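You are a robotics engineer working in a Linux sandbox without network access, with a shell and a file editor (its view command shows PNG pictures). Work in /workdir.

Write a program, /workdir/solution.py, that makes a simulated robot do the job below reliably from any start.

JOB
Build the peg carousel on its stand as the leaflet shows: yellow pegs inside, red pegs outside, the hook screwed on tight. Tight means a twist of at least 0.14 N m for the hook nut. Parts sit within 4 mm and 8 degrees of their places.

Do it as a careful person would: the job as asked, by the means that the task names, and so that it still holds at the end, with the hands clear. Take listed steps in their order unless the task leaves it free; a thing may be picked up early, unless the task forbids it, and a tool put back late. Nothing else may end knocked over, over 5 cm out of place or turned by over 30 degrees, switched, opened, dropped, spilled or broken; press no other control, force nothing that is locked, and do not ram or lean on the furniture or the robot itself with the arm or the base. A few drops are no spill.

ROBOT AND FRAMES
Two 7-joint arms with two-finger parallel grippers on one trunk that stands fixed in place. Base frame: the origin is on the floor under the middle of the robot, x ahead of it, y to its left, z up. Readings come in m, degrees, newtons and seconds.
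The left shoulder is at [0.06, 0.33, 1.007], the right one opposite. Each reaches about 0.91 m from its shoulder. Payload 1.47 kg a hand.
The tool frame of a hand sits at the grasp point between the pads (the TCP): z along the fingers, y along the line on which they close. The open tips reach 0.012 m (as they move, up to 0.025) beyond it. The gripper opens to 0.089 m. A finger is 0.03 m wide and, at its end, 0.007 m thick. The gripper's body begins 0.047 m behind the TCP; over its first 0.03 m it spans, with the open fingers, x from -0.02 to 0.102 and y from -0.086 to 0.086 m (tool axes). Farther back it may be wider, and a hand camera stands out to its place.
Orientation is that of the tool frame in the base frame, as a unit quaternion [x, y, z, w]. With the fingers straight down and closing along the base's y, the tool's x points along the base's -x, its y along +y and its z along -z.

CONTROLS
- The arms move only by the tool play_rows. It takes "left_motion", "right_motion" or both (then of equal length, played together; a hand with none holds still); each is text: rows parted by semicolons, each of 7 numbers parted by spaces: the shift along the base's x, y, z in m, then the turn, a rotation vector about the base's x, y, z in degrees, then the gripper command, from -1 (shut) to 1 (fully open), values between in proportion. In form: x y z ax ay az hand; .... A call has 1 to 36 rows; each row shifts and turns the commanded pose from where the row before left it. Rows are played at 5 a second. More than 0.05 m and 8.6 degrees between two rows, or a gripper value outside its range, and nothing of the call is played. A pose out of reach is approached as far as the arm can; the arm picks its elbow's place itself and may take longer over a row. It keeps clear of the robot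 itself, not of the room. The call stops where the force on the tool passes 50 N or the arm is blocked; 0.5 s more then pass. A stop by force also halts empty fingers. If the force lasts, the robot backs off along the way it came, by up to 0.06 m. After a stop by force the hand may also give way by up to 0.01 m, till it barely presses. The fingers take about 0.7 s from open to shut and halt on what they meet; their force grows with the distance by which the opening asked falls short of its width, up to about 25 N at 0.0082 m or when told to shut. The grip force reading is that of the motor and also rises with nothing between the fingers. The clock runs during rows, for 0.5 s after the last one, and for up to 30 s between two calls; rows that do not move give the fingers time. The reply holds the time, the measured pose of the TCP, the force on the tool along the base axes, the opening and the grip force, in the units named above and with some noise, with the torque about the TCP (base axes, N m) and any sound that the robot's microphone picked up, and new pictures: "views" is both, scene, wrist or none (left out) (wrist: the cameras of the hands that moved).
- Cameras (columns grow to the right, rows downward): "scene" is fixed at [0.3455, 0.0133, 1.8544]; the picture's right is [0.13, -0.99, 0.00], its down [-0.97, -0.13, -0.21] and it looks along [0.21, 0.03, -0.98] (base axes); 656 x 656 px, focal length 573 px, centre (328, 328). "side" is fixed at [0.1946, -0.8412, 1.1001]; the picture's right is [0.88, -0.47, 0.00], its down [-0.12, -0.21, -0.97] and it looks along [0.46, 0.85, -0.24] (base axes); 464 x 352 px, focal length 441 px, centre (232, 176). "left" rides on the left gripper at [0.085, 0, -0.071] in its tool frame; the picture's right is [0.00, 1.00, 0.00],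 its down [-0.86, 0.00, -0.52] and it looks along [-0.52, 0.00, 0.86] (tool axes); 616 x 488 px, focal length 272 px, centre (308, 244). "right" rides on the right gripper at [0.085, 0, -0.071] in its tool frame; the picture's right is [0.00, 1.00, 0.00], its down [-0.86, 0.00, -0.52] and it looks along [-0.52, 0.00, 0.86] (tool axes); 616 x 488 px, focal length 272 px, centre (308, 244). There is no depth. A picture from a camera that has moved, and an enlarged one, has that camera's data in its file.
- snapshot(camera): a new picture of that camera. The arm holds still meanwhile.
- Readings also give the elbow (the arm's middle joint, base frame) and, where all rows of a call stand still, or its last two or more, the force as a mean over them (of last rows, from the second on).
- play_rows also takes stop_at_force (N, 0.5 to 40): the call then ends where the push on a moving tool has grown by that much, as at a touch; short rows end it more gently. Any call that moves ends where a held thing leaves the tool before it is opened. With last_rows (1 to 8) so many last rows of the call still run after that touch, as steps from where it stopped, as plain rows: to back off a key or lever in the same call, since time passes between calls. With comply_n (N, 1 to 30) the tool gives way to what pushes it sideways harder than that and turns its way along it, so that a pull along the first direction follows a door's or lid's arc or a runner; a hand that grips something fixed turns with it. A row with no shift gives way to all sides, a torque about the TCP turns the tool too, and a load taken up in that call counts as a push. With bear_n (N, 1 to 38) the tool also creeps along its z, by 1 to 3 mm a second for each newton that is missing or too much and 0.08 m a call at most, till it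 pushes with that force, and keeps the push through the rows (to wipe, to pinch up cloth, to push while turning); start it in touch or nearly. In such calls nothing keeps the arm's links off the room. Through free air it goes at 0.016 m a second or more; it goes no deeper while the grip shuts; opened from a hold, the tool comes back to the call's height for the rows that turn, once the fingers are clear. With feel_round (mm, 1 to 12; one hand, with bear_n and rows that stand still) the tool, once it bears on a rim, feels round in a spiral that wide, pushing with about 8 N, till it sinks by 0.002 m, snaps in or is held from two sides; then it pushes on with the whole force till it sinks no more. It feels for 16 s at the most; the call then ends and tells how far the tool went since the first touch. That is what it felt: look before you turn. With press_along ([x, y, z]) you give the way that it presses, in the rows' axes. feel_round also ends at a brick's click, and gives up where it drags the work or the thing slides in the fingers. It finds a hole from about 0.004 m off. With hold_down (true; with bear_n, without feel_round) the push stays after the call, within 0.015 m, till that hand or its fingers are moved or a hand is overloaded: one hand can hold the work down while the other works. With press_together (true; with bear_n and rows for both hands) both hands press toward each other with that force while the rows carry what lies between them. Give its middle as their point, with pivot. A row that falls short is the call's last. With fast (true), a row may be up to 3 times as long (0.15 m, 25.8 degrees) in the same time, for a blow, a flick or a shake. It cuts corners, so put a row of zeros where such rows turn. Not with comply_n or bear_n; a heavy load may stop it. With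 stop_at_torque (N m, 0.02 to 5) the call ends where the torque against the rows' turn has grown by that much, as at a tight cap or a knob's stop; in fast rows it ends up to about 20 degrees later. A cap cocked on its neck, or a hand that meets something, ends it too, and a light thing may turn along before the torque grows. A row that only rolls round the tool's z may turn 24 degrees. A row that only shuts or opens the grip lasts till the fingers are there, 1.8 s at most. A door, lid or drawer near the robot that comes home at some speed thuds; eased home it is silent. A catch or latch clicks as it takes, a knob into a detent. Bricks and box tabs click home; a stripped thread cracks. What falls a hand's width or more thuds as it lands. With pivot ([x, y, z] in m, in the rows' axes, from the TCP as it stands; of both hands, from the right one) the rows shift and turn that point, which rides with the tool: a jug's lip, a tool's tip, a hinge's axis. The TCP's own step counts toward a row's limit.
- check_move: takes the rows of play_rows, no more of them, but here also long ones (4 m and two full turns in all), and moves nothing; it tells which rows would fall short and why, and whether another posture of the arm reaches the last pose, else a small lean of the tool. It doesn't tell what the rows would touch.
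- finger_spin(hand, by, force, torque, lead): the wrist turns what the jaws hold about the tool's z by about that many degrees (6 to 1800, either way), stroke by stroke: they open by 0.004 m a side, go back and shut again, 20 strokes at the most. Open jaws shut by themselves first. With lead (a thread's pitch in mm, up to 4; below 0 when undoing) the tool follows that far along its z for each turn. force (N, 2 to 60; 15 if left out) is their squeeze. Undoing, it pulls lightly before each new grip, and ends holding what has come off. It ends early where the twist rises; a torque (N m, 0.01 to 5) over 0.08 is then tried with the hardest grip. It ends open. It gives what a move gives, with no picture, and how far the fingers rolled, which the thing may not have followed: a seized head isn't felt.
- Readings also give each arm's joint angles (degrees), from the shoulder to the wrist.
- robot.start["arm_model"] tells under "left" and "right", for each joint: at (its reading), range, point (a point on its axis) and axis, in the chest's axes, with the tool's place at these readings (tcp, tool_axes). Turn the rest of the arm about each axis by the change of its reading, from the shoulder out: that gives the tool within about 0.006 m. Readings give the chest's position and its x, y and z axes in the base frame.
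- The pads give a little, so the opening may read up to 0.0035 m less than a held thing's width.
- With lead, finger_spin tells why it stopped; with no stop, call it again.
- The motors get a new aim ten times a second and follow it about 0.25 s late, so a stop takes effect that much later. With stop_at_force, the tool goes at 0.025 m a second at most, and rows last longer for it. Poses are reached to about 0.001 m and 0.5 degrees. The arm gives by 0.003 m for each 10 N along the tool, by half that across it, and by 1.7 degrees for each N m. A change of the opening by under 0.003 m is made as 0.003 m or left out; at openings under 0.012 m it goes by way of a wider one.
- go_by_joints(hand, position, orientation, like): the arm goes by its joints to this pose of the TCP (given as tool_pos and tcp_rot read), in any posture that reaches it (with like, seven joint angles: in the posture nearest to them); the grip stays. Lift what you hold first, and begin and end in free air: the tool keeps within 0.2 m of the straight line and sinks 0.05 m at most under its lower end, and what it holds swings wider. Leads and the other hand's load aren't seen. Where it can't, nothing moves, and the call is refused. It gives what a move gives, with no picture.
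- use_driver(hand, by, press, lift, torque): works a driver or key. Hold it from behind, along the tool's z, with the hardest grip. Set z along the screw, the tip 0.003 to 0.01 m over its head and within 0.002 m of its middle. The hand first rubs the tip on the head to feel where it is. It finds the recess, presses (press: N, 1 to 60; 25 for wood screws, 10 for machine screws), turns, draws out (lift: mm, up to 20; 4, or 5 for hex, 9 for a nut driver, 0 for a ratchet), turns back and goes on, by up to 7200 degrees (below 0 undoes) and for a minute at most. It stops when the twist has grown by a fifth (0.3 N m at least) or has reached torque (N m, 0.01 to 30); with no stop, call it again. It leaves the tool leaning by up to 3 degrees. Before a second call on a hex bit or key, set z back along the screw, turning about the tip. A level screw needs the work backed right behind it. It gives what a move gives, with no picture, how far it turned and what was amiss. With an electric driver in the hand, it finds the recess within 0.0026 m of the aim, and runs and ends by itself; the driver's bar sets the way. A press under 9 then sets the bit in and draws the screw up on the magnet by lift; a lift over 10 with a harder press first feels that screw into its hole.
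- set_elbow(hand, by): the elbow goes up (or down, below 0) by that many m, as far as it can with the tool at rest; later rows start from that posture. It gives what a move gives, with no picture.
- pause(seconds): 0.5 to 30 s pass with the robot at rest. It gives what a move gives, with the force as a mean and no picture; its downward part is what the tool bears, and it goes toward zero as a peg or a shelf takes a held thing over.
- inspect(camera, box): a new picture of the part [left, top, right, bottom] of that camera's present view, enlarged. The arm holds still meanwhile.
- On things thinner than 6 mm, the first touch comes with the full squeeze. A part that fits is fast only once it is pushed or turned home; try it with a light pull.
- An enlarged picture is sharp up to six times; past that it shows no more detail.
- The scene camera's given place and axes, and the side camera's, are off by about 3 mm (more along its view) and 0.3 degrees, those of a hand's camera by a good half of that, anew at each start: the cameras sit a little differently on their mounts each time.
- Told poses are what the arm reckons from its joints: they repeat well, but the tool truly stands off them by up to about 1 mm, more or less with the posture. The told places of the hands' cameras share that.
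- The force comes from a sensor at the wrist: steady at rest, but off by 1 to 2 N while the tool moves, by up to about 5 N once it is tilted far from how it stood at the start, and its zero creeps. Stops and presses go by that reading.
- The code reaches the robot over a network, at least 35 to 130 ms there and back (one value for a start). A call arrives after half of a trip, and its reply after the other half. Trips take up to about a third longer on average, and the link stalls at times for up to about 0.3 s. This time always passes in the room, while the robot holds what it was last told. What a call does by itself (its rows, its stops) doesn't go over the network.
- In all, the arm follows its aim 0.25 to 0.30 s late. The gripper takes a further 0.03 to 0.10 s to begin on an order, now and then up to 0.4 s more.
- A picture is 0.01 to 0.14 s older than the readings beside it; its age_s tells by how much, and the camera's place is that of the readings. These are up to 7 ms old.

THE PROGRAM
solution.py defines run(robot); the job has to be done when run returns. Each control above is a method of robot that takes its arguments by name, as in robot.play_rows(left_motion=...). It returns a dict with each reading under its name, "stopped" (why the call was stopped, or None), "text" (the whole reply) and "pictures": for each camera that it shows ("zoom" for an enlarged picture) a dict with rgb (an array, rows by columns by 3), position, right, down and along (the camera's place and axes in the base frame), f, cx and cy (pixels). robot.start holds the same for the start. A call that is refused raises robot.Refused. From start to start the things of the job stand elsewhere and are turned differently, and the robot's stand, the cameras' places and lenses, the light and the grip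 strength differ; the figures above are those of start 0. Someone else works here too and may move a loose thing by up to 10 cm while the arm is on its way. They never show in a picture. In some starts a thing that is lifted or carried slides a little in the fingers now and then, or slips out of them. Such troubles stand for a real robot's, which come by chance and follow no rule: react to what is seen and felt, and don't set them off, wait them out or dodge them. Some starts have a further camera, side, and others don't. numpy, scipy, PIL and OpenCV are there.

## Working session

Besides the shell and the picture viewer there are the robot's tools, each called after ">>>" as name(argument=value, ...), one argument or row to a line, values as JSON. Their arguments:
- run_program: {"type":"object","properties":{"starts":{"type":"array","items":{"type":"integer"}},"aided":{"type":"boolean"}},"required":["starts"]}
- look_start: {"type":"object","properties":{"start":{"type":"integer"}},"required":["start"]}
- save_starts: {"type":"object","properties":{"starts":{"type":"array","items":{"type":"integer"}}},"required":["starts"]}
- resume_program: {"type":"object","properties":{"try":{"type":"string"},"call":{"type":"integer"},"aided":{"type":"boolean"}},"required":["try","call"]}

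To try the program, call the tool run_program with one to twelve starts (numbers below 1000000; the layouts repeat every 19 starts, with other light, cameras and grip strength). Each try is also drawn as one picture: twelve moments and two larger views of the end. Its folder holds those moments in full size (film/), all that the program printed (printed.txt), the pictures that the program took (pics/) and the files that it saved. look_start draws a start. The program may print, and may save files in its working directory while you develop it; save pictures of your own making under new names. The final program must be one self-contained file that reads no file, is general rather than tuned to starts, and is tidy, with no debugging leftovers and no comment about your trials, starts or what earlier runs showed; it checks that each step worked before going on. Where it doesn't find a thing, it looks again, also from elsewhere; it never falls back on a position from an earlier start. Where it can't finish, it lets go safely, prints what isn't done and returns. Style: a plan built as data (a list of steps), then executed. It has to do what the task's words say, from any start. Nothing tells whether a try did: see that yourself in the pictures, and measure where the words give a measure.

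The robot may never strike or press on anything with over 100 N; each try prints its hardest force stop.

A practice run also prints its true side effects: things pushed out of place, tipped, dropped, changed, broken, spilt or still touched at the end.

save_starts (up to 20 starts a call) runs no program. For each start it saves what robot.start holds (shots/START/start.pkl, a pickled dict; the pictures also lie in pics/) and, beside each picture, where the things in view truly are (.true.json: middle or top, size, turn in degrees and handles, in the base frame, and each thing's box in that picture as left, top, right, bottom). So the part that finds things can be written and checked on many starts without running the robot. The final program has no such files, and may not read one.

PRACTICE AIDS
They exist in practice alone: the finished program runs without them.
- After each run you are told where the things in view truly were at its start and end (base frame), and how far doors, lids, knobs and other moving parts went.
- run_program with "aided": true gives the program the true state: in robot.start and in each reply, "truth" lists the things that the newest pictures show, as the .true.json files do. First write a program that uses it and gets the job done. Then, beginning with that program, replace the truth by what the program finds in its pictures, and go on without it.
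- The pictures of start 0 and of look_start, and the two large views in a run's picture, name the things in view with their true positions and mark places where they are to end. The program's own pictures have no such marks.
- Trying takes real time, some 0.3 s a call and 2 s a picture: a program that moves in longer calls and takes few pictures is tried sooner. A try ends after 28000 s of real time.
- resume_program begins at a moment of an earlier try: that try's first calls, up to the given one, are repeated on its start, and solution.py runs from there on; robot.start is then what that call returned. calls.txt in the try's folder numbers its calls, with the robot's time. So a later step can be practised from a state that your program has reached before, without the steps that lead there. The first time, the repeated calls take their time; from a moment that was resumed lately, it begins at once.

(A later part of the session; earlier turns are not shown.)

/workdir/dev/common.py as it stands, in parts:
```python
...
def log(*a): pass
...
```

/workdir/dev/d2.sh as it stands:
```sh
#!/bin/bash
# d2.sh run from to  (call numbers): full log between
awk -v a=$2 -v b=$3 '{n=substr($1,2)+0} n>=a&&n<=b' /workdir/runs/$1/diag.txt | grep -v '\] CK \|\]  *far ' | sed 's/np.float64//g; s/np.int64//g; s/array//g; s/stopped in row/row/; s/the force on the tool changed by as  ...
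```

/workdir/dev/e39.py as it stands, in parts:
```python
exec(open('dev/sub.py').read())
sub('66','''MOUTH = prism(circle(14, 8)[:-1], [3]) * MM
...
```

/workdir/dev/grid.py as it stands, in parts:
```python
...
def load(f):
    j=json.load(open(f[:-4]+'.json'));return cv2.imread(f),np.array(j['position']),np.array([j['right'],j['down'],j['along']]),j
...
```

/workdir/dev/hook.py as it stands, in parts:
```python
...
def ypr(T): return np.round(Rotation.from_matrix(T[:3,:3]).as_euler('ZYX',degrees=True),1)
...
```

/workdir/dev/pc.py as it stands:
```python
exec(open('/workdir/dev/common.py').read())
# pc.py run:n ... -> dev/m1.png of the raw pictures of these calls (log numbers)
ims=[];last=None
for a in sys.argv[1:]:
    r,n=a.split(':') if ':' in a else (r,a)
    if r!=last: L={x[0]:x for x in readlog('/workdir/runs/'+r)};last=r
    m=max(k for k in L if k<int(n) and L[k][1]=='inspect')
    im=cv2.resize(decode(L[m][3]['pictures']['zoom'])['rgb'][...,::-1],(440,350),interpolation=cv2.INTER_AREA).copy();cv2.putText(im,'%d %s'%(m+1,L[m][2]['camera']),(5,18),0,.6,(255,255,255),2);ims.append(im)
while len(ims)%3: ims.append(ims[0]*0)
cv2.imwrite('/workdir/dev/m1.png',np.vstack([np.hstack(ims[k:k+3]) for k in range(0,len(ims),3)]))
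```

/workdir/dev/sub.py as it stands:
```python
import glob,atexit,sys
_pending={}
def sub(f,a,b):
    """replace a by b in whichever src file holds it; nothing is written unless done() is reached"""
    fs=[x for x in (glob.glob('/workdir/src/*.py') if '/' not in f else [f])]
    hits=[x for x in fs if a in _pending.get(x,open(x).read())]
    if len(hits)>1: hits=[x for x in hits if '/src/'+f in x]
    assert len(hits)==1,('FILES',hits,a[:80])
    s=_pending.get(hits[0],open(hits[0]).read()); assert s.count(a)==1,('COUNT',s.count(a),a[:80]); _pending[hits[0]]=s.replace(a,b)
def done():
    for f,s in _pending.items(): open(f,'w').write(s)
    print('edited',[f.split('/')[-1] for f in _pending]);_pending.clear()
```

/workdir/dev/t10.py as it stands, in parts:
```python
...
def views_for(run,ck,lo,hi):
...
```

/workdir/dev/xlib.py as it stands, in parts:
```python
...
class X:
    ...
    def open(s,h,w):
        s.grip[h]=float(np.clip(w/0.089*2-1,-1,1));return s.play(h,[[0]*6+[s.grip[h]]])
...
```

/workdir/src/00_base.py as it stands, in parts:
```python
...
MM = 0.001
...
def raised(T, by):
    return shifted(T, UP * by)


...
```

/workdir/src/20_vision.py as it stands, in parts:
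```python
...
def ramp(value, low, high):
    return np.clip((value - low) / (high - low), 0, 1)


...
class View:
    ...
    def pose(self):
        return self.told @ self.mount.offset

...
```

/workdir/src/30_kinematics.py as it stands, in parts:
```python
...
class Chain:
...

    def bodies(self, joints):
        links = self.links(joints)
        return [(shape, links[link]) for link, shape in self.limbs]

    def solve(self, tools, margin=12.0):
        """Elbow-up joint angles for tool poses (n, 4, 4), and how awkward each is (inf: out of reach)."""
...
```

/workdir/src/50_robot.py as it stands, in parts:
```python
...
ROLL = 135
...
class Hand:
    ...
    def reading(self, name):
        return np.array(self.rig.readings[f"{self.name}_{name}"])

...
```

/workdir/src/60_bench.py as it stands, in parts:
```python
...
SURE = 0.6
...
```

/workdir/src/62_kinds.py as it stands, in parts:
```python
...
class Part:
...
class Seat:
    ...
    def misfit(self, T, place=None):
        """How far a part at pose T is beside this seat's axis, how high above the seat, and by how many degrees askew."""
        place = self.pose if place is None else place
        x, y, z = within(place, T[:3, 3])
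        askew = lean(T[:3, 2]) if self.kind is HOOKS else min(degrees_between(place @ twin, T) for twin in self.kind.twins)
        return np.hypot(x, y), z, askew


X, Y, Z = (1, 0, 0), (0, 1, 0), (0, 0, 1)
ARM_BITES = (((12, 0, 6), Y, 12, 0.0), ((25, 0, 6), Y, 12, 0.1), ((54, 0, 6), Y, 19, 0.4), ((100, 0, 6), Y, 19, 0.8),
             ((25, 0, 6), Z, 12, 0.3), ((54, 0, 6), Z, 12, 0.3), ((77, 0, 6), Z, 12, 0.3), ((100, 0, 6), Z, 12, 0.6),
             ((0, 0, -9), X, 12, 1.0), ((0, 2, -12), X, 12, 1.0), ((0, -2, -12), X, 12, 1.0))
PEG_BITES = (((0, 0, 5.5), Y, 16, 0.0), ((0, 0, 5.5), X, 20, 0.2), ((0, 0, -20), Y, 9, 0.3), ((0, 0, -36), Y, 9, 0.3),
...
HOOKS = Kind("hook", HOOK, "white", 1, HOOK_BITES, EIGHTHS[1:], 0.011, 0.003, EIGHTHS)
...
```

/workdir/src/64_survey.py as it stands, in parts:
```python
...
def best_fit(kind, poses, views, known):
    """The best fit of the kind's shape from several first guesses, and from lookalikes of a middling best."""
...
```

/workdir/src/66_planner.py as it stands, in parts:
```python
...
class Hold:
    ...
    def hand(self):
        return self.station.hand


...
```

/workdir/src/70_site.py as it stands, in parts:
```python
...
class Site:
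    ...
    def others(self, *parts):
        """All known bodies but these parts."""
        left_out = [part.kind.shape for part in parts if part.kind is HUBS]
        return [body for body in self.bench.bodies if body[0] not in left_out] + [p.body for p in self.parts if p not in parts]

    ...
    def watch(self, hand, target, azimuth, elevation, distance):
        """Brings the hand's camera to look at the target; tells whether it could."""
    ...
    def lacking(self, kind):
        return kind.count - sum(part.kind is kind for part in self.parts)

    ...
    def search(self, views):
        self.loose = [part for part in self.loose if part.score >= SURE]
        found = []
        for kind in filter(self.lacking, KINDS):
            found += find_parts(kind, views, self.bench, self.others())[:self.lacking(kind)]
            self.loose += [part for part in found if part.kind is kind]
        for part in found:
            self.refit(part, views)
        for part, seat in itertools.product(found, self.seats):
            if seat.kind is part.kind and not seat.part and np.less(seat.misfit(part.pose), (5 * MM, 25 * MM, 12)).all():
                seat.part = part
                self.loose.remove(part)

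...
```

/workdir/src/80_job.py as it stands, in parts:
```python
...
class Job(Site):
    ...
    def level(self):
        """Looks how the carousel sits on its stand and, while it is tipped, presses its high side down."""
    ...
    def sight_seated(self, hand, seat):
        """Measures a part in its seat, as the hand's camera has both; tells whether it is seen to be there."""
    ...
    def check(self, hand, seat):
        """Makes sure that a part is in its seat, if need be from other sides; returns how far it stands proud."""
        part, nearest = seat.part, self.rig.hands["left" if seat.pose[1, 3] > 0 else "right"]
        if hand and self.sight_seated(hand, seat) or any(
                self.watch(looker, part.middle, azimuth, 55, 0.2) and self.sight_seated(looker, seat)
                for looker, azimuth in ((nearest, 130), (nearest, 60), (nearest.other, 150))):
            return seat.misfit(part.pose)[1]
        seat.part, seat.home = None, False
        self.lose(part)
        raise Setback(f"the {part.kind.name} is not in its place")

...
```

```bash
cd /workdir && grep -n "\[6\]\|, 6\]" src/*.py; sed -n 25,80p src/66_planner.py; sed -n 1,94p src/50_robot.py; grep -h "plan ('hook'" runs/03[6789]*/diag.txt | sed "s/.*'->', 0, '\(.\).*/\1/" | sort | uniq -c
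```

```text
src/30_kinematics.py:25:        limbs = ((1, at[0], at[2], 85), (2, at[2], at[3], 80), (3, at[3], at[4], 100), (5, at[4], at[6] - 97 * UP, 70))
src/50_robot.py:161:        rolls = np.r_[self.reading("joint angles")[6], joints[:, 6]]
src/50_robot.py:219:        cost = 4 * np.arccos(match.clip(-1, 1)) + awkward + abs(joints[:, 6] - self.reading("joint angles")[6]) / 400
src/66_planner.py:52:            self.rough[possible] += ramp(joints[:, 6], 25 - ROLL, 85 - ROLL) * 3
src/66_planner.py:181:    cost = awkward + (turns[:, 1] / 35) ** 2 + abs(joints[:, 6] - hand.reading("joint angles")[6]) / 300
src/80_job.py:335:        angles = np.arange(0, ROLL - hand.reading("joint angles")[6], 7.5)
src/80_job.py:363:        base = hand.chain.solve(above[None], 0)[0][0, 6]
    slide: np.ndarray
    cost: float

    @property
    def hand(self):
        return self.station.hand


class Station:
    """The ways in which one hand can hold a part where it lies or is to go; target is that part or seat.

    With a cant the pads meet the part askew by so many degrees, and square it up as they shut.
    Slides are the ways along which the part has room to be drawn out before it is lifted.
    """

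    def __init__(self, hand, target, at, clutter, extra=0.0, grips=None, cant=0, slides=STRAIGHT_UP):
        self.hand, self.target, self.pose, self.clutter, self.cant, self.slides = hand, target, at, clutter, cant, slides
        self.grips, self.holds, askew = grips or target.kind.grips, {}, turn(roll=cant)
        self.tools = np.array([at @ inverse(grip.pose) @ pose(askew, grip.touch - askew @ grip.touch) for grip in self.grips])
        leans = np.degrees(np.arccos(-self.tools[:, 2, 2].clip(-1, 1)))
        self.rough = np.where(leans < 70, extra + (leans / 40) ** 2 + [grip.cost for grip in self.grips], np.inf)
        if isinstance(target, Seat):
            self.rough += [seating_cost(target.kind, grip) for grip in self.grips]
        possible = np.isfinite(self.rough)
        joints, awkward = hand.chain.solve(self.tools[possible])
        self.rough[possible] += awkward
        if isinstance(target, Seat) and target.kind is HOOKS:
            self.rough[possible] += ramp(joints[:, 6], 25 - ROLL, 85 - ROLL) * 3

    @cached_property
    def with_part(self):
        return self.clutter.plus((self.target.kind.shape, self.pose))

    def hold(self, index):
        """The hold with this grip, or None if the fingers have no room."""
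        if index not in self.holds:
            self.holds[index] = self.find_hold(self.grips[index], self.tools[index], self.rough[index])
        return self.holds[index]

    def find_hold(self, grip, tool, cost):
        shut = gripper_shape(grip.width)
        headroom = self.clutter.headroom(shut, tool)
        if headroom < 1.2 * MM or self.clutter.spacing(shut, tool, 2 * MM) < 1.2 * MM:
            return None
        widest = self.with_part.spacing(gripper_shape(grip.width + 14), tool, 7 * MM)
        opening = grip.width + int(np.clip(7.5 + widest / MM, 4, 14))
        shape = gripper_shape(opening)
        upward = unit(UP - tool[:3, 1] * tool[2, 1])
        ways = [self.way_in(shape, tool, back) for back in (upward, -tool[:3, 2])[:1 + (upward @ tool[:3, 2] > -0.99)]]
        room, back, far = max(ways, key=lambda option: option[0] + option[1][2] * MM)
        for slide in self.slides if room >= MM else ():
            if apart(self.clutter, [(shut, T) for T in way_out(tool, slide)], 3 * MM if slide.any() else MM):
                room = min(room, *(self.clutter.spacing(shut, T, 7 * MM) for T in way_out(tool, slide)[::2]))
                break
        else:
            return None


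# ---------------------------------------------------------------- the robot

FULL_OPENING = 0.089
HOVER = 0.075
ROLL = 135
HAND_CAMERA = pose(np.column_stack([(0, 1, 0), unit([-0.8563, 0, -0.5165]), unit([-0.5165, 0, 0.8563])]), (0.085, 0, -0.071))


def facing(yaw, pitch=0.0):
    """A tool orientation: its camera on the side of this heading, its fingers tipped that way by the pitch."""
    return turn(yaw, -pitch, 180)


class Camera:
    def __init__(self, rig, name, doubt, spread):
        self.rig, self.name, self.mount = rig, name, Mount(np.eye(4), doubt, spread)
        self.first = rig.robot.start["pictures"][name]

    def whole(self):
        """The camera's present field of view, without a new picture."""
        view = View(dict(self.first, rgb=np.zeros((8, 8, 3))), self.mount, self.rig.blockers(self.name))
        view.size = 2 * view.centre
        if self.name in HANDS:
            view.told = self.rig.hands[self.name].tool @ HAND_CAMERA
        return view

    def take(self, middle, zoom):
        size = np.array([self.first["cx"], self.first["cy"]]) * 2
        extent = size / np.clip(zoom, 1, 6)
        corner = np.clip(middle - extent / 2, 0, size - extent)
        reply = self.rig.call("inspect", camera=self.name, box=[int(round(v)) for v in (*corner, *(corner + extent))])
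        return View(reply["pictures"]["zoom"], self.mount, self.rig.blockers(self.name))

    def look(self, points, margin=0.012, tiles=1):
        """New enlarged pictures that together cover the points: up to so many tiles each way."""
        view = self.whole()
        pixels, depth = view.project(points)
        inside = view.shows(points)
        if not inside.any():
            return []
        pad = margin * view.f / depth[inside].min()
        low, high = np.maximum(pixels[inside].min(0) - pad, 0), np.minimum(pixels[inside].max(0) + pad, view.size)
        zoom = tiles / ((high - low) / view.size).max()
        extent = view.size / min(zoom, 6)
        counts = np.ceil((high - low) / extent - 1e-6).astype(int)
        middles = [low + (high - low) * (np.array(cell) + 0.5) / counts for cell in np.ndindex(*counts)]
        return [self.take(middle, zoom) for middle in middles if (abs(pixels[inside] - middle) < extent / 2).all(1).any()]


class Hand:
    """One arm with its gripper and camera; load is the part that it holds, at pose grip in the tool frame."""

    def __init__(self, rig, name):
        start = rig.robot.start
        self.rig, self.name = rig, name
        self.chain = Chain(start["arm_model"][name], pose(np.array(start["chest axes"]).T, start["chest position"]))
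        self.camera = Camera(rig, name, 0.7 * MM, stiffness(2 * MM, 0.2))
        self.asked = FULL_OPENING
        self.load, self.grip = None, None

    @property
    def other(self):
        return self.rig.hands[OTHER[self.name]]

    def reading(self, name):
        return np.array(self.rig.readings[f"{self.name}_{name}"])

    @property
    def tool(self):
        return pose(Rotation.from_quat(self.reading("tcp_rot")).as_matrix(), self.reading("tool_pos"))

    @property
    def shape(self):
        return gripper_shape(int(round(self.reading("opening") / MM)))

    @property
    def bodies(self):
        return [(self.shape, self.tool), *self.chain.bodies(self.reading("joint angles"))]

    def room(self, clutter, T, most=0.02):
        """The headroom and the spacing that the gripper and its load would have at tool pose T."""
        bodies = [(self.shape, T)] + ([(self.load.kind.shape, T @ self.grip)] if self.load else [])
        return np.min([(min(most, clutter.headroom(*body)), clutter.spacing(*body, most)) for body in bodies], axis=0)

    def rows(self, poses):
        steps = [twist_between(A, B) for A, B in zip([self.tool, *poses], poses)] or [np.zeros(6)]
        return [" ".join(f"{v:.5f}" for v in (*s[:3], *np.degrees(s[3:]), 2 * self.asked / FULL_OPENING - 1)) for s in steps]

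    def play(self, poses, opening=None, **options):
        """One row to each pose, with the new opening from half way on; returns why the arm stopped early, if it did."""
        rows = self.rows(poses)[:max(0, min(len(poses) // 2, len(poses) - 5))]
        self.asked = self.asked if opening is None else np.clip(opening, 0, FULL_OPENING)
      1 [243 431] plan ('hook', array([0.461, 0.379, 0.775]), array([ 38., -67., 101.]), 'l [21, 0, 6] ax2 f1 p195 op12 lean9 c0.4', '->', 90, 'r [0, 0, 57] ax1 f-1 p0 op14 lean0 c0.1', [np.float64(3.0)]) 3.5s
      1 [258 489] plan ('hook', array([ 0.405, -0.126,  0.779]), array([-113.,  -74.,  179.]), 'l [21, 0, 6] ax2 f1 p180 op13 lean16 c0.6', '->', 90, 'r [0, 0, 57] ax1 f-1 p0 op14 lean0 c0.0', [np.float64(3.0)]) 3.1s
     13 l
     17 r
```

```bash
cd /workdir && cat src/64_survey.py
```

```text
# ---------------------------------------------------------------- finding the loose parts

CELL = 2 * MM
SPACE = np.array([(-0.225, -0.525, -0.008), (0.33, 0.525, 0.125)])
TRIAL_TURNS = np.array([turn(yaw) @ R for yaw in (0, 30, 60) for R in Rotation.create_group("O").as_matrix()])


class Chart:
    """One view's masks for one kind: pixels of its colour, those not yet explained, and those that are background."""

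    def __init__(self, view, kind, bench):
        def mask(*names):
            return cv2.dilate(np.any([view.colour(name) > 127 for name in names], axis=0).astype(np.uint8), disc)

        size = 2 * int(1.0 * MM * view.f / (view.eye[2] - bench.mat[2, 3])) + 1
        disc = cv2.getStructuringElement(cv2.MORPH_ELLIPSE, (size, size))
        self.view, self.coloured = view, mask(kind.colour)
        self.fresh = self.coloured.copy()
        if kind.colour == "white":
            pixels = np.indices(view.size[::-1] // 4)[::-1].transpose(1, 2, 0) * 4 + 2.0
            table = bench.over_table(view.at_height(pixels, bench.mat[2, 3] - MAT_THICK)).astype(np.uint8)
            self.coloured = cv2.morphologyEx(self.coloured, cv2.MORPH_OPEN, np.ones((size + 2, size + 2)))
            self.fresh = self.coloured & cv2.resize(table, self.coloured.shape[::-1], interpolation=cv2.INTER_NEAREST)
            self.background = cv2.erode((view.colour("bench") > 127).astype(np.uint8), disc) & ~mask("white")
        else:
            self.background = 1 - mask("blue", "yellow", "red", "glare")

    def tells(self, mask, points, known):
        """Which points this view shows, sharply enough, on the pixels of the mask."""
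        pixels, depth = self.view.project(points)
        column, row = np.clip(pixels, 0, self.view.size - 1).astype(int).T
        hit = (mask[row, column] > 0) & (depth < 2 * MM * self.view.f)
        hit[hit] = self.view.shows(points[hit], known)
        return hit


def carve(charts, bench, known):
    """The points over the table that two views have in the colour and none shows as background."""
    origin = bench.mat @ pose(None, SPACE[0])
    nx, ny, nz = ((SPACE[1] - SPACE[0]) / CELL).astype(int)
    votes = np.zeros((nz, nx, ny), np.uint8)
    for chart in charts:
        view = chart.view
        lens = np.array([[view.f, 0, view.centre[0] - 0.5], [0, view.f, view.centre[1] - 0.5], [0, 0, 1]])
        x, y, z, at = (lens @ (inverse(view.pose) @ origin)[:3]).T
        for level in range(nz if chart.fresh.any() else 0):
            warp = np.column_stack([y * CELL, x * CELL, at + z * CELL * level])
            votes[level] += cv2.warpPerspective(chart.coloured, warp, (ny, nx), flags=cv2.INTER_NEAREST | cv2.WARP_INVERSE_MAP)
    points = carry(origin, np.argwhere(votes >= 2)[:, [1, 2, 0]] * CELL)
    points = points[(points[:, 2] > bench.ground(points)) & ~bench.by_leaflet(points)]
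    for chart in charts:
        points = points[~chart.tells(chart.background, points, known)]
    return outside(points, known, 0)


def unexplained(points, charts, known):
    """The points that two views show on coloured pixels which no known thing accounts for."""
    return points[sum(chart.tells(chart.fresh, points, known).astype(int) for chart in charts) >= 2]


def outside(points, bodies, by):
    """The points that are farther than this from all the bodies."""
    for shape, T in bodies:
        local = within(T, points)
        near = np.linalg.norm(local - shape.middle, axis=1) < shape.radius + by
        near[near] = shape.distance(local[near]) < by
        points = points[~near]
    return points


def lumps(points, least):
    """The connected groups of at least so many points, the largest first."""
    if len(points) < least:
        return []
    cells = tuple(((points - points.min(0)) / (2 * CELL)).astype(int).T)
    filled = np.zeros(np.max(cells, axis=1) + 1, bool)
    filled[cells] = True
    labels = ndimage.label(filled, np.ones((3, 3, 3)))[0][cells]
    sizes = np.bincount(labels)
    return [points[labels == label] for label in np.argsort(-sizes) if sizes[label] >= least]


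def distances(points, low, high):
    """How far each cell of a box is from the points."""
    empty = np.ones(((high - low) / CELL).astype(int) + 2, bool)
    empty[tuple(np.round((points[((points > low) & (points < high)).all(1)] - low) / CELL).astype(int).T)] = False
    return ndimage.distance_transform_edt(empty, CELL)


def guesses(kind, lump, solid, bench, count):
    """Distinct poses at which the kind's shape lies best within the carved solid, and near a lump of it."""
    shape = kind.shape
    low, high = lump.min(0) - shape.radius, lump.max(0) + shape.radius
    away = distances(solid, low, high) + 0.3 * np.minimum(distances(lump, low, high), 0.008) * (kind is HOOKS)
    away = ndimage.gaussian_filter(away, 0.6)
    chart = np.stack([away, *np.gradient(away, CELL)], -1).astype(np.float32)
    model = thinned(shape.cloud, shape.radius / 7)
    centre = model.mean(0)
    seeds = [lump[np.linalg.norm(lump - lump.mean(0), axis=1).argmin()]]
    while len(seeds) < 12:
        distance = cKDTree(seeds).query(lump)[0]
        if distance.max() < 0.6 * shape.radius:
            break
        seeds.append(lump[distance.argmax()])
    R, at = np.tile(TRIAL_TURNS, (len(seeds), 1, 1)), np.repeat(seeds, len(TRIAL_TURNS), axis=0)
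    damping = len(model) * 0.02 * np.diag([1, 1, 1] + [0.2 * shape.radius ** 2] * 3)
    for step in range(24):
        arms = (model - centre) @ R.transpose(0, 2, 1)
        index = ((arms + (at - low)[:, None]) / CELL + 0.5).astype(int).transpose(2, 0, 1)
        values = chart.reshape(-1, 4)[np.ravel_multi_index(index, away.shape, mode="clip")]
        cost = np.minimum(values[..., 0], 4 * MM).mean(1)
        slope = np.concatenate([values[..., 1:], np.cross(arms, values[..., 1:])], -1)
        weighted = (slope / np.hypot(1, values[..., :1] / (4 * MM))).transpose(0, 2, 1)
        move = -np.linalg.solve(weighted @ slope + damping, weighted @ values[..., :1])[..., 0]
        R, at = Rotation.from_rotvec(move[:, 3:]).as_matrix() @ R, at + move[:, :3]
        if step in (7, 15, 23):
            best = np.argsort(cost)[:max(100, len(cost) // 2)]
            R, at, cost = R[best], at[best], cost[best]
    probes = shape.middle + np.diag(np.ptp(shape.corners, axis=0)) / 2
    cost[cKDTree(lump).query(at)[0] > 0.25 * shape.radius] = np.inf
    chosen, twins = [], HALF_TURNS[:1 + (shape is PEG)]
    for T in (pose(r, a - r @ centre) for r, a, c in zip(R, at, cost) if c < min(cost.min() + 0.8 * MM, 2.8 * MM)):
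        corners = carry(T, shape.corners)
        alike = (abs(carry(T @ twin, probes) - carry(other, probes)).max() < 4 * MM for other in chosen for twin in twins)
        if len(chosen) < count and (corners[:, 2] > bench.ground(corners) - 6 * MM).all() and not any(alike):
            chosen.append(T)
    return chosen


def best_fit(kind, poses, views, known):
    """The best fit of the kind's shape from several first guesses, and from lookalikes of a middling best."""
    fine = []
    for _ in range(3):
        rough = [fit(kind.shape, kind.colour, T, views, known, (4, 3, 2, 1, 0), stride=3) for T in poses]
        rough.sort(key=lambda f: -f.merit)
        fresh = [fit(kind.shape, kind.colour, f.pose, views, known, (2, 1, 0, 0)) for f in rough[:2]]
        fine = sorted(fine + fresh, key=lambda f: -f.merit)
        if not fine or fine[0] not in fresh or not 0.25 < fine[0].score < 0.85:
            break
        poses = [fine[0].pose @ other for other in kind.lookalikes]
    return fine[0] if fine else None


def overlap(part, bodies):
    """Whether a good share of the part would lie inside the bodies."""
    points = carry(part.pose, part.kind.shape.cloud)
    return len(outside(points, bodies, 0.5 * MM)) < 0.7 * len(points)


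def find_parts(kind, views, bench, known):
    """The parts of a kind that the views show besides the known bodies, the surest first."""
    charts, known, found = [Chart(view, kind, bench) for view in views], list(known), []
    for chart, body in itertools.product(charts, known):
        if body[0] not in (RACKS, MAT):
            chart.view.paint(chart.fresh, body, 0, 2 * MM)
    solid = carve(charts, bench, known)
    waiting = [solid]
    while waiting:
        lump, *others = lumps(unexplained(waiting.pop(), charts, known), 100) or [None]
        waiting += others[::-1]
        best = lump is not None and best_fit(kind, guesses(kind, lump, solid, bench, 8), views, known)
        part = best and Part(kind, best.pose, best.score)
        if part and part.score > 0.35 and not overlap(part, known):
            found.append(part)
            known.append(part.body)
            for chart in charts:
                chart.view.paint(chart.fresh, part.body, 0, 2 * MM)
            solid, rest = outside(solid, [part.body], 1 * MM), outside(lump, [part.body], 2 * MM)
            waiting += [rest] if len(rest) < len(lump) - 50 else []
    return sorted(found, key=lambda part: -part.score)
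```

```bash
cd /workdir && cp -r src bak/src_039 && cat > dev/e40.py <<'E'
exec(open('dev/sub.py').read())
sub('30','''    def bodies(self, joints):''','''    def roll(self, joints):
        """The wrist's roll about the tool's z; the two arms count it opposite ways."""
        return joints[..., 6] * self.sense[6]

    def bodies(self, joints):''')
sub('66','ramp(joints[:, 6], 25 - ROLL, 85 - ROLL) * 3','ramp(hand.chain.roll(joints), 25 - ROLL, 85 - ROLL) * 3')
sub('80','ROLL - hand.reading("joint angles")[6], 7.5)','ROLL - hand.chain.roll(hand.reading("joint angles")), 7.5)')
sub('80','base = hand.chain.solve(above[None], 0)[0][0, 6]','base = hand.chain.roll(hand.chain.solve(above[None], 0)[0][0])')
sub('80','''        if hand and self.sight_seated(hand, seat) or any(
                self.watch(looker, part.middle, azimuth, 55, 0.2) and self.sight_seated(looker, seat)
                for looker, azimuth in ((nearest, 130), (nearest, 60), (nearest.other, 150))):
            return seat.misfit(part.pose)[1]
''','''        if hand and self.sight_seated(hand, seat):
            return seat.misfit(part.pose)[1]
        self.level()
        for looker, azimuth in ((nearest, 130), (nearest, 60), (nearest.other, 150)):
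            if self.watch(looker, part.middle, azimuth, 55, 0.2) and self.sight_seated(looker, seat):
                return seat.misfit(part.pose)[1]
''')
sub('70','''        self.loose = [part for part in self.loose if part.score >= SURE]
        found = []
''','''        """Finds the lacking parts in the views: first in the seats at which one went missing, then anywhere."""
        self.loose = [part for part in self.loose if part.score >= SURE]
        for seat in self.seats:
            if not seat.part and self.lacking(seat.kind) and any(np.linalg.norm(point - seat.pose[:3, 3]) < 0.06 for point in self.missed):
                best = best_fit(seat.kind, [raised(seat.pose @ twin, 4 * MM) for twin in seat.kind.twins], views, self.others())
                log("   in seat?", seat.kind.name, round(best.score, 2), best.expected, np.round(seat.misfit(best.pose), 3))
                if best.sure and seat.holds(best.pose):
                    seat.part = Part(seat.kind, best.pose, best.score)
        found = []
''')
sub('70','''not seat.part and np.less(seat.misfit(part.pose), (5 * MM, 25 * MM, 12)).all():''','''not seat.part and seat.holds(part.pose):''')
sub('62','''        return np.hypot(x, y), z, askew
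''','''        return np.hypot(x, y), z, askew

    def holds(self, T):
        """Whether a part at pose T is in this seat, if not yet home."""
        beside, proud, askew = self.misfit(T)
        return beside < 5 * MM and -5 * MM < proud < 25 * MM and askew < 12
''')
done()
E
python dev/e40.py; grep -n "sure\|SURE" src/20_vision.py src/00_base.py src/6*.py | head; cat dev/common.py; cat dev/t11.py
```

```text
edited ['30_kinematics.py', '66_planner.py', '80_job.py', '70_site.py', '62_kinds.py']
src/20_vision.py:177:def measure(shape, colour, sighting, others, reach, stride=1):
src/20_vision.py:226:    def sure(self):
src/20_vision.py:249:            own = measure(shape, colour, s, others, reach * MM, stride) + s.information @ twist_between(T, s.pose)
src/00_base.py:4:place (passed from hand to hand where it lies the wrong way round), measured again in the fingers,
src/60_bench.py:5:SURE = 0.6
src/60_bench.py:53:def measured_bench(rough, hub_views, mat_views, pad_views):
src/60_bench.py:61:    hub_fit.sightings = [s for s in hub_fit.sightings if s.matched > SURE * s.expected]
src/60_bench.py:72:    if min(hub_fit.score, mat_fit.score) < SURE:
src/64_survey.py:153:    """The parts of a kind that the views show besides the known bodies, the surest first."""
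import sys,glob,json,pickle,os,time
for _f in sorted(glob.glob('/workdir/src/*.py')): exec(compile(open(_f).read(),_f,'exec'))
sys.path.insert(0,'/workdir/dev')
from mont import montage
np.set_printoptions(precision=4,suppress=True,linewidth=170)
def picture(f):
    j=json.load(open(f[:-4]+'.json'));j['rgb']=cv2.imread(f)[...,::-1].copy();return j
def draw(view,items,sc=1,im=None):
    im=cv2.resize(view.rgb[...,::-1].astype('u1'),None,fx=sc,fy=sc,interpolation=cv2.INTER_CUBIC) if im is None else im
    for shape,T,*rest in items:
        w,n,o=visible_edges(shape,T,view,rest[0] if rest else (),1)
        for p,k in zip(view.project(w)[0],o): cv2.circle(im,tuple(((p*sc-.5)*16).astype(int)),12,(0,255,0) if k else (255,0,255),-1,cv2.LINE_AA,4)
    return im
def ypr(T): return np.round(Rotation.from_matrix(T[:3,:3]).as_euler('ZYX',degrees=True),2)
def readlog(d):
    L=[];f=open(d+'/log.pk','rb')
    while True:
        try: L.append(pickle.load(f))
        except EOFError: return L
class Fake:
    class Refused(Exception): pass
    def __init__(s,start): s.start=start
def decode(p): return dict(p,rgb=cv2.imdecode(p['rgb'],1))
def load_views(d,lo=0,hi=10**9):
    L=readlog(d);rig=Rig(Fake(L[0][3]));V=[]
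    for n,name,k,rep,t in L[1:]:
        if n>hi: break
        rig.readings.update(rep)
        if name=='inspect' and n>=lo:
            cam=rig.scene if k['camera']=='scene' else rig.hands[k['camera']].camera
            v=View(decode(rep['pictures']['zoom']),cam.mount,rig.blockers(cam.name));v.cam=cam.name;v.n=n;v.zoom=v.f/cam.first['f'];V.append(v)
    return rig,V
_h=open('/workdir/dev/hook.py').read()
exec(_h[_h.index('def tw('):_h.index('def save(')]+_h[_h.index('def restore('):_h.index('def _wrap(')])
def job_at(run,n):
    d=glob.glob('/workdir/runs/'+run+'*')[0];L=readlog(d);j=Job(Fake(L[0][3]))
    for m,name,k,rep,t in L[1:]:
        if m<=n: j.rig.readings.update(rep)
    c=max(int(os.path.basename(f)[:-3]) for f in glob.glob(d+'/ck/*') if int(os.path.basename(f)[:-3])<=n)
    restore(j,pickle.load(open(d+'/ck/%d.pk'%c,'rb')));return j
class Replay:
    """returns the logged replies in order, whatever is asked"""
    class Refused(Exception): pass
    def __init__(s,run,first=1):
        s.L=readlog(glob.glob('/workdir/runs/'+run)[0]);s.start=s.L[0][3];s.k=first
    def __getattr__(s,name):
        def f(**k):
            while s.L[s.k][1]!=name and name in('inspect',) or name=='inspect' and s.L[s.k][2]['camera']!=k['camera']: s.k+=1
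            if s.L[s.k][1]!=name: return {'stopped':None}
            rep=dict(s.L[s.k][3]);s.k+=1
            if 'pictures' in rep: rep['pictures']={c:decode(p) for c,p in rep['pictures'].items()}
            return rep
        return f
def log(*a): pass
def shot(*a): pass
_FITS=[]
def mm(T): return (twist_between(np.eye(4),T)*[1e3,1e3,1e3,57.3,57.3,57.3]).round(2)
# regression of the search on logged first surveys
exec(open('/workdir/dev/t10.py').read())
for run in sys.argv[1:]:
    d=glob.glob('/workdir/runs/'+run)[0];cks=sorted(int(os.path.basename(f)[:-3]) for f in glob.glob(d+'/ck/*'))
    tags={c:pickle.load(open(d+'/ck/%d.pk'%c,'rb'))['tag'] for c in cks}
    b=[c for c in cks if tags[c]=='bench'][0];s=[c for c in cks if tags[c]=='survey'][0]
    j,V=views_for(run,s,b+1,min(s,b+42));ref=j.loose;j.loose=[];t=time.time();j.search(V)
    def off(p): 
        q=min((q for q in ref if q.kind is p.kind),key=lambda q:np.linalg.norm(q.middle-p.middle),default=p)
        return np.linalg.norm(q.middle-p.middle)*1e3,min(degrees_between(q.pose@w,p.pose) for w in HALF_TURNS[:1+(p.kind.shape is PEG)])
    print(run,len(V),'%.0fs'%(time.time()-t),[(j.lacking(k),round(min([p.score for p in j.loose if p.kind is k],default=0),2)) for k in KINDS],[(p.kind.name,round(p.score,2),np.round(off(p))) for p in j.loose if off(p)[0]>2 or off(p)[1]>6],flush=True)
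```

```bash
cd /workdir && cat dev/t10.py | head -20; sed -n 205,262p src/20_vision.py; cat > dev/t13.py <<'E'
exec(open('/workdir/dev/t10.py').read())
def log(*a): print(*a)
# hypothesis test on the stud: with the hook there, and (control) before it was
for run,ck,lo,hi in (('039_start22',308,310,345),('039_start22',642,683,720),('039_start22',154,132,155),('039_start22',248,132,155)):
    j,V=views_for(run,ck,lo,hi);print(run,ck,len(V),j.lacking(HOOKS),j.missed)
    j.loose=[p for p in j.loose if p.kind is not HOOKS];seat=j.groups['the stud'][0];seat.part=None;j.missed[:]=[seat.pose[:3,3]]
    t=time.time();j.search(V);print('  ->',seat.part and ypr(seat.part.pose),'%.0fs'%(time.time()-t))
E
python dev/t13.py
```

```text
exec(open('/workdir/dev/common.py').read())
def views_for(run,ck,lo,hi):
    j=job_at(run,ck);d=glob.glob('/workdir/runs/'+run+'*')[0];L=readlog(d);V=[]
    for n,name,k,rep,t in L[1:]:
        if n>hi: break
        j.rig.readings.update(rep)
        if name=='inspect' and n>=lo:
            cam=j.rig.scene if k['camera']=='scene' else j.rig.hands[k['camera']].camera
            v=View(decode(rep['pictures']['zoom']),cam.mount,j.rig.blockers(cam.name));v.cam=cam.name;v.n=n;V.append(v)
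    return j,V
def crops(V,p,names,size=150,r=.06):
    out=[]
    for v in V:
        if v.shows(p[None])[0]:
            c,d=v.project(p);h=r*v.f/d;M=np.array([[size/2/h,0,size/2-c[0]*size/2/h],[0,size/2/h,size/2-c[1]*size/2/h]])
            ims=[cv2.warpAffine(v.rgb[...,::-1],M,(size,size))]+[cv2.cvtColor(cv2.warpAffine(v.colour(n),M,(size,size)),8) for n in names]
            cv2.putText(ims[0],'%s%d'%(v.cam[0],v.n),(2,12),0,.45,(0,255,255));out.append(np.vstack(ims))
    return out
    noise = np.hypot(1.5, 0.3 * MM * scale)
    weight = stride / noise ** 2 / (1 + (offset / (0.3 * span)) ** 2) ** 2
    sighting.information = slope.T @ (slope * weight[:, None])
    return slope.T @ (weight * offset)


@dataclass(eq=False)
class Fit:
    pose: np.ndarray
    sightings: list

    @property
    def expected(self):
        return sum(s.expected for s in self.sightings)

    @property
    def score(self):
        """The share of the outline in sight that the pictures bear out."""
        return sum(s.matched for s in self.sightings) / (self.expected + 5)

    @property
    def sure(self):
        return self.score > 0.5 and self.expected >= 35

    @property
    def merit(self):
        """For choosing among fits on the same views: matched outline less a share of the unmatched."""
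        return (self.score - 0.35) * self.expected


WIDE = 10, 8, 6, 5, 4, 3, 2, 1, 0, 0, 0


def fit(shape, colour, T, views, others=(), reaches=(4, 3, 2, 1, 0, 0, 0), prior=None, stride=1, doubt=None, guess=None):
    """Refines pose T on the views; each may be off by its mount's doubt and begin at its own guess. Reaches are in mm."""
    first, prior = T, stiffness(0.02, 30) if prior is None else prior
    middle = carry(T, shape.middle)
    sightings = [Sighting(view, guess(view) if guess else T) for view in views if view.covers(middle, shape.radius)]
    others = [(other, at) for other, at in others
              if np.linalg.norm(carry(at, other.middle) - middle) < other.radius + shape.radius + 0.1]
    for reach in reaches:
        damping = stiffness(0.01, 12)
        total, pull, ties = prior + damping, prior @ twist_between(T, first), []
        for s in sightings:
            own = measure(shape, colour, s, others, reach * MM, stride) + s.information @ twist_between(T, s.pose)
            slack = doubt or s.view.mount.doubt
            tie = stiffness(slack, 200 * slack)
            give = np.linalg.inv(s.information + tie)
            total = total + tie - tie @ give @ tie
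            pull = pull + tie @ give @ own
            ties.append((give @ own, give @ tie))
        step = np.linalg.solve(total, pull)
        for s, (own, follow) in zip(sightings, ties):
            s.pose = nudged(T, own + follow @ step)
        T = nudged(T, step)
    return Fit(T, sightings)


039_start22 308 30 1 [array([0.5796, 0.0401, 0.8778])]
   in seat? hook 0.96 669 [0.001 0.007 0.886]
  -> [119.39   0.62  -0.63] 1s
039_start22 642 31 0 []
   in seat? hook 1.03 661 [0.001 0.007 0.519]
  -> [149.3    0.13  -0.5 ] 1s
039_start22 154 20 0 []
   in seat? hook 0.15 509 [0.001 0.005 0.404]
  -> None 7s
039_start22 248 20 0 []
   in seat? hook 0.16 527 [0.001 0.005 1.221]
  -> None 8s
```

```bash
cd /workdir && for s in 19 21 23 37; do echo == $s; for n in $(grep SETBACK runs/039_start$s/diag.txt | sed 's/^\[\([0-9]*\) .*/\1/'); do dev/d2.sh 039_start$s $((n-22)) $((n+1)) 190 | tail -n 11; echo ..; done; done; grep -h "plan ('hook'" runs/039_start37/diag.txt | cut -c1-220
```

```text
== 19
178 lowered, left -0.5 [1.1 0.3 0.8] [-0.06 -0.03 0.06]
179 in hand 0.62 [-0.9 0.4 -0. -0.1 -1. 0.1]
179 inserted: beside 0.9 proud -0.2 askew 1.1
182 host [0.77] 86 [-2.4 0.5 -0.4 0. 0. 0.9]
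182 check arm [0.94, 0.92, 0.54, 0.3] 260 beside 0.5 proud 0.7 askew 2.2
183 TRUE ('tilt 0.0 z -1.0 n4', 'gap', [])
183 plan ('arm', ([0.766, 0.164, 0.768]), ([65., 11., -0.]), 'l [12, 0, 6] ax1 f1 p330 op13 lean19 c1.6', '->', -29, 'l [12, 0, 6] ax1 f1 p330 op10 lean30 c4.7', []) 1.4s
185 refit arm 0.91 217 [0.1 1. 0.4 0.3 0.2 0.1]
185 SETBACK in pick : the fingers have no room at the arm
186 level
186 bench [ 0.6802 -0.0108 0.8182] [29.8 0. 0. ] [-0.0199 -0.0005 -0.069 ]
..
207 look around [ 0.581 -0.411 0.749]
224 survey arm[86, 93] yellow peg[81, 83, 84, 85, 88, 97] red peg[64, 81, 82, 82, 91, 95] hook[87]
224 plan ('arm', ([0.766, 0.164, 0.769]), ([65., 11., -0.]), 'l [12, 0, 6] ax1 f1 p330 op12 lean19 c1.6', '->', -29, 'l [12, 0, 6] ax1 f1 p330 op10 lean30 c4.7', []) 2.7s
227 refit arm 0.91 215 [0.4 0.8 0.5 0.4 0. 0.1]
227 SETBACK in pick : the fingers have no room at the arm
228 level
228 bench [ 0.6802 -0.0108 0.8182] [29.8 0. 0. ] [-0.0199 -0.0005 -0.069 ]
..
== 21
59 look around [ 0.551 -0.157 0.779]
74 survey arm[75, 76, 79, 81, 83, 92] yellow peg[65, 82, 88, 89, 90, 92] red peg[65, 75, 92, 93, 95, 98] hook[89]
74 park arm [ 0.705 -0.014 0.757]
77 refit arm 0.97 189 [-0.1 0.3 0.1 0. 0.1 0.3]
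79 stop: row 8 (left hand): force
80 SETBACK in close_in : the fingers were stopped short of the arm
81 level
81 bench [ 0.68 -0.1093 0.8181] [30.1 0. 0. ] [-0.0202 0.0001 -0.069 ]
..
559 TRUE True ('tilt 0.0 z 0.0 n6', 'gap', [-0.5, -0.5, -0.5])
562 host [0.82] 221 [-0.7 -1.4 -0.7 0.3 0.6 0.1]
562 check yellow peg [0.92, 0.87, 0.86, 0.21] 58 beside 0.2 proud 3.0 askew 1.0
567 press -5.0 [-3.0, -1.7] [1.5 3. 6. ]
569 host [0.83] 177 [-0. -1.7 -0.3 0.1 0.5 -0.6]
569 check yellow peg [0.92, 0.92, 0.32, 0.23] 58 beside 0.1 proud 0.9 askew 1.4
570 TRUE ('tilt 0.0 z -0.0 n6', 'gap', [-0.5, -0.5, -0.5])
570 plan ('yellow peg', ([ 0.745, -0.346, 0.796]), ([26., -0., 0.]), 'r [0, 0, 6] ax1 f-1 p15 op14 lean15 c0.4', '->', 147, 'r [0, 0, 6] ax1 f-1 p15 op14 lean15 c0.3', []) 0.8s
573 refit yellow peg 0.94 80 [-1. 0.9 0.9 0. -0.5 0.2]
576 seized 16.0 [-0.2 -1.3 -0.6] 28.4
579 SETBACK in measure_load : the yellow peg cannot be made out in the fingers
..
== 23
261 host [0.76] 50 [ 0.7 0.7 1.6 -0. 0. -0.1]
261 check arm [0.07, 0.06, 0.06, 0.06] 236 beside 0.1 proud -0.3 askew 1.3
265 host [0.27, 0.18, 0.33, 0.28, 0.2, 0.57, 0.56, 0.55, 0.55, 0.53] 44 [-1. -1.3 2.1 0. 0. 0. ]
265 check arm [0.04, 0.08, 0.05, 0.04] 245 beside 0.2 proud 5.4 askew 1.2
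267 host [0.18] 34 [ 0.1 -0.1 0.2 -0. 0. 0. ]
267 check arm [0.08, 0.07, 0.08, 0.02] 238 beside 0.7 proud 11.1 askew 2.3
270 host [0.67, 0.7, 0.68, 0.58, 0.52, 0.77] 59 [ 1.3 0.5 1.4 -0. -0. -2.2]
270 check arm [0.02, 0.02, 0.02, 0.03] 202 beside 0.1 proud 14.9 askew 0.5
270 SETBACK in settle : the arm is not in its place
271 level
271 bench [0.6795 0.0391 0.8169] [29.9 0. 0. ] [-0.0201 -0.0003 -0.069 ]
..
== 37
69 in hand 0.88 [-1.5 -0.9 0.2 0.1 -0.5 -0.5]
71 lowered, left -1.2 [-0.3 -0.1 0.4] [-0.05 -0.02 0. ]
74 refit yellow peg 0.96 118 [-0.4 0.3 0.5 -0.1 0.1 -0.4]
74 plan ('arm', ([0.473, 0.404, 0.77 ]), ([-116., 11., -0.]), 'l [12, 0, 6] ax1 f1 p0 op14 lean11 c0.7', '->', 30, 'l [12, 0, 6] ax1 f1 p0 op12 lean0 c0.7', []) 2.2s
78 refit arm 0.94 285 [ 0.7 0. 0. 0. 0.1 -0. ]
81 seized 11.9 [-0.4 0.3 0.3] 27.7
83 stop: row 5 (left hand): the held thing left the tool; the commanded pose is now the measured one
83 sound: ['heard: thud']
83 SETBACK in go : the arm slipped out of the fingers
84 level
84 bench [ 0.5801 -0.0101 0.818 ] [29.9 0. 0. ] [-0.0202 -0.0001 -0.069 ]
..
[266 453] plan ('hook', array([0.401, 0.344, 0.778]), array([105.,   9., 108.]), 'l [0, 21, 6] ax2 f-1 p75 op12 lean18 c0.5', '->', 0, 'r [0, 0, 57] ax1 f-1 p0 op14 lean0 c0.0', [np.float64(3.1)]) 5.1s
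```

```bash
cd /workdir && dev/d2.sh 039_start23 236 305 210; echo; dev/d2.sh 039_start19 186 290 200 | grep -v "host\|in hand\|lined"; dev/d2.sh 039_start21 576 590 200
```

```text
237 refit arm 0.87 264 [ 0.3 -0.2 -0.2 0.5 0.2 -0. ]
240 seized 19.1 [ 0.1 0.3 -0.4] 21.2
241 pass
243 in hand 0.88 [-1.3 -0.2 -0.4 0.3 0.3 0.2]
245 refit arm 0.79 236 [-0. 1.5 -1.6 0.2 0.4 -0.1]
248 seized 12.1 [2.4 1.1 0.9] 20.8
254 in hand 0.58 [ 0.6 0.3 0.6 -0.1 -0.1 0.2]
254 host [0.62, 0.69, 0.66, 0.69, 0.66, 0.64, 0.69, 0.64, 0.66, 0.63] 53 [ 0.7 0.9 1.8 0. -0. 2.5]
255 lined up 0.63 [ 1. 0.8 1.8 -0. -0. 2.5] left [-0. 0.2 27. 0. 0.3 -0.1]
257 lowered, left 0.2 [-0.5 -0.1 1.1] [-0.04 -0.04 -0.02]
258 in hand 0.78 [-1.1 0.2 -0.8 -0.1 0.8 -0.1]
258 inserted: beside 0.6 proud 1.3 askew 0.5
261 host [0.76] 50 [ 0.7 0.7 1.6 -0. 0. -0.1]
261 check arm [0.07, 0.06, 0.06, 0.06] 236 beside 0.1 proud -0.3 askew 1.3
265 host [0.27, 0.18, 0.33, 0.28, 0.2, 0.57, 0.56, 0.55, 0.55, 0.53] 44 [-1. -1.3 2.1 0. 0. 0. ]
265 check arm [0.04, 0.08, 0.05, 0.04] 245 beside 0.2 proud 5.4 askew 1.2
267 host [0.18] 34 [ 0.1 -0.1 0.2 -0. 0. 0. ]
267 check arm [0.08, 0.07, 0.08, 0.02] 238 beside 0.7 proud 11.1 askew 2.3
270 host [0.67, 0.7, 0.68, 0.58, 0.52, 0.77] 59 [ 1.3 0.5 1.4 -0. -0. -2.2]
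270 check arm [0.02, 0.02, 0.02, 0.03] 202 beside 0.1 proud 14.9 askew 0.5
270 SETBACK in settle : the arm is not in its place
271 level
271 bench [0.6795 0.0391 0.8169] [29.9 0. 0. ] [-0.0201 -0.0003 -0.069 ]
277 look around [0.679 0.114 0.748]
292 survey arm[94] yellow peg[91, 92, 93, 93, 93, 94] red peg[92, 93, 95, 95, 95, 95] hook[108]
292 park arm [0.676 0.077 0.831]
294 refit arm 0.96 185 [ 0.2 0.5 -0. 0.1 -0. 0.1]
297 seized 12.1 [-0.2 0.5 -0.8] 21.0
300 in hand 0.89 [ 0.1 -0.5 -0.7 -0. -0.1 -0.1]
302 stop: row 11 (left hand): force
303 stop: row 1 (left hand): force
304 stop: row 1 (left hand): force
304 lowered, left 0.6 [-0.3 0.3 0.6] [-0.08 -0.01 -0.01]

186 level
186 bench [ 0.6802 -0.0108 0.8182] [29.8 0. 0. ] [-0.0199 -0.0005 -0.069 ]
192 look around [0.787 0.21 0.749]
207 look around [ 0.581 -0.411 0.749]
224 survey arm[86, 93] yellow peg[81, 83, 84, 85, 88, 97] red peg[64, 81, 82, 82, 91, 95] hook[87]
224 plan ('arm', ([0.766, 0.164, 0.769]), ([65., 11., -0.]), 'l [12, 0, 6] ax1 f1 p330 op12 lean19 c1.6', '->', -29, 'l [12, 0, 6] ax1 f1 p330 op10 lean30 c4.7', []) 2.7s
227 refit arm 0.91 215 [0.4 0.8 0.5 0.4 0. 0.1]
227 SETBACK in pick : the fingers have no room at the arm
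228 level
228 bench [ 0.6802 -0.0108 0.8182] [29.8 0. 0. ] [-0.0199 -0.0005 -0.069 ]
234 look around [ 0.621 -0.411 0.749]
250 look around [ 0.581 -0.411 0.749]
266 survey arm[86, 91] yellow peg[84, 85, 86, 88, 89, 97] red peg[64, 82, 84, 86, 91, 95] hook[87]
266 plan ('arm', ([0.622, 0.257, 0.771]), ([-0., 0., -1.]), 'l [54, 0, 6] ax1 f1 p0 op13 lean1 c2.4', '->', -149, 'l [54, 0, 6] ax1 f1 p0 op14 lean0 c5.8', []) 4.7s
269 refit arm 0.85 270 [-0.7 -0.3 -0.1 -0.6 0.3 -0.1]
272 seized 18.9 [0.1 0.5 0.4] 27.8
279 lowered, left -0.7 [-0.1 0.2 1.1] [-0.04 0.05 0.04]
280 inserted: beside 0.5 proud -1.2 askew 0.3
283 check arm [0.91, 0.91, 0.59, 0.3] 268 beside 0.2 proud 1.2 askew 2.4
284 TRUE ('tilt 0.0 z -1.0 n5', 'gap', [])
284 plan ('arm', ([0.765, 0.164, 0.769]), ([65., 11., 0.]), 'l [12, 0, 6] ax1 f-1 p45 op14 lean34 c1.5', '->', -30, 'l [12, 0, 6] ax1 f-1 p45 op11 lean45 c6.8', []) 2.6s
286 refit arm 0.90 264 [ 0.1 -0. -0.2 0.1 -0.3 -0. ]
289 seized 11.9 [0.3 0.3 0.4] 28.2
576 seized 16.0 [-0.2 -1.3 -0.6] 28.4
579 SETBACK in measure_load : the yellow peg cannot be made out in the fingers
581 in hand 0.45 [-0.6 -0.4 -0.1 0. -0. 0. ]
582 host [0.19, 0.07, 0.86] 206 [ 1.6 0.1 -0.4 -0.3 0.4 -2.9]
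583 lined up 0.86 [ 1.6 -2.6 -0.8 -0.3 0.4 -2.9] left [-0.4 0.1 56.8 0.1 -0.1 0.1]
586 lowered, left 41.2 [ 0. -0.1 0.2] [ 0.23 0.01 -0.05]
587 unlike [ 8.3 25. 35.4 42.2 45.6] 2923
588 lowered, left 20.4 [ 0. -0.2 -0.2] [ 0.22 -0.03 -0.05]
589 unlike [ 9.7 39.9 43.6 45.4 45. ] 2699
590 TRUE True ('tilt 0.0 z -0.0 n6', 'gap', [21.5, -0.5, -0.5, -0.5])
```

```bash
cd /workdir && python dev/pc.py 039_start23:254 258 261 265 270 294; python - <<'E'
import pickle,numpy as np
from scipy.spatial.transform import Rotation as R
f=open('runs/039_start23/log.pk','rb')
while True:
    n,name,k,rep,t=pickle.load(f)
    if 254<=n<=261 and name!='inspect':
        h='left' if 'left_motion' in k else 'right'
        print(n,h,len(k[h+'_motion'].split(';')),rep.get(h+'_tool_pos'),R.from_quat(rep[h+'_tcp_rot']).as_euler('ZYX',degrees=True).round(1),rep.get(h+'_contact_force'),rep.get(h+'_opening'),rep['text'][-60:].replace('\n','|'))
    if n>261: break
E
dev/d2.sh 039_start23 232 237 260
```

```text
254 right 3 [0.6778, 0.0755, 0.8765] [ -86.7   14.6 -179.9] [0.2, -0.1, 0.1] 0.0121 st axes: [[1.0, 0.0, 0.0], [0.0, 1.0, 0.0], [0.0, 0.0, 1.0]]
255 right 3 [0.678, 0.0752, 0.8722] [ -86.6   15.2 -180. ] [0.0, 0.0, 0.5] 0.0121 st axes: [[1.0, 0.0, 0.0], [0.0, 1.0, 0.0], [0.0, 0.0, 1.0]]
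256 right 12 [0.6784, 0.075, 0.8499] [ -86.8   15.2 -179.8] [-0.5, -0.1, 1.6] 0.0121 st axes: [[1.0, 0.0, 0.0], [0.0, 1.0, 0.0], [0.0, 0.0, 1.0]]
258 right 1 [0.6783, 0.0749, 0.8494] [ -86.8   15.2 -179.8] [0.1, 0.2, 0.6] 0.023 st axes: [[1.0, 0.0, 0.0], [0.0, 1.0, 0.0], [0.0, 0.0, 1.0]]
259 right 7 [0.6739, 0.0724, 0.9241] [ -86.8   15.2 -179.8] [0.1, -0.1, 0.1] 0.023 st axes: [[1.0, 0.0, 0.0], [0.0, 1.0, 0.0], [0.0, 0.0, 1.0]]
261 right 21 [0.3291, -0.511, 1.0074] [-1.0e-01 -3.0e-01 -1.8e+02] [-0.8, 0.1, 0.0] 0.023 : [[1.0, -0.0001, 0.0], [0.0001, 1.0, 0.0], [0.0, 0.0, 1.0]]
234 host [0.9] 79 [-1.1 -1.2 1.6 -0. 0. 1. ]
234 check arm [0.93, 0.94, 0.45, 0.27] 266 beside 0.3 proud 1.1 askew 2.0
235 TRUE ('tilt 0.0 z -1.0 n5', 'gap', [])
235 plan ('arm', ([0.715, 0.414, 0.781]), ([ 87., 16., 180.]), 'l [100, 0, 6] ax1 f-1 p165 op14 lean1 c0.8', '->', 91, 'r [12, 0, 6] ax1 f1 p345 op11 lean15 c3.1', [(3.6)]) 2.2s
237 refit arm 0.87 264 [ 0.3 -0.2 -0.2 0.5 0.2 -0. ]
```

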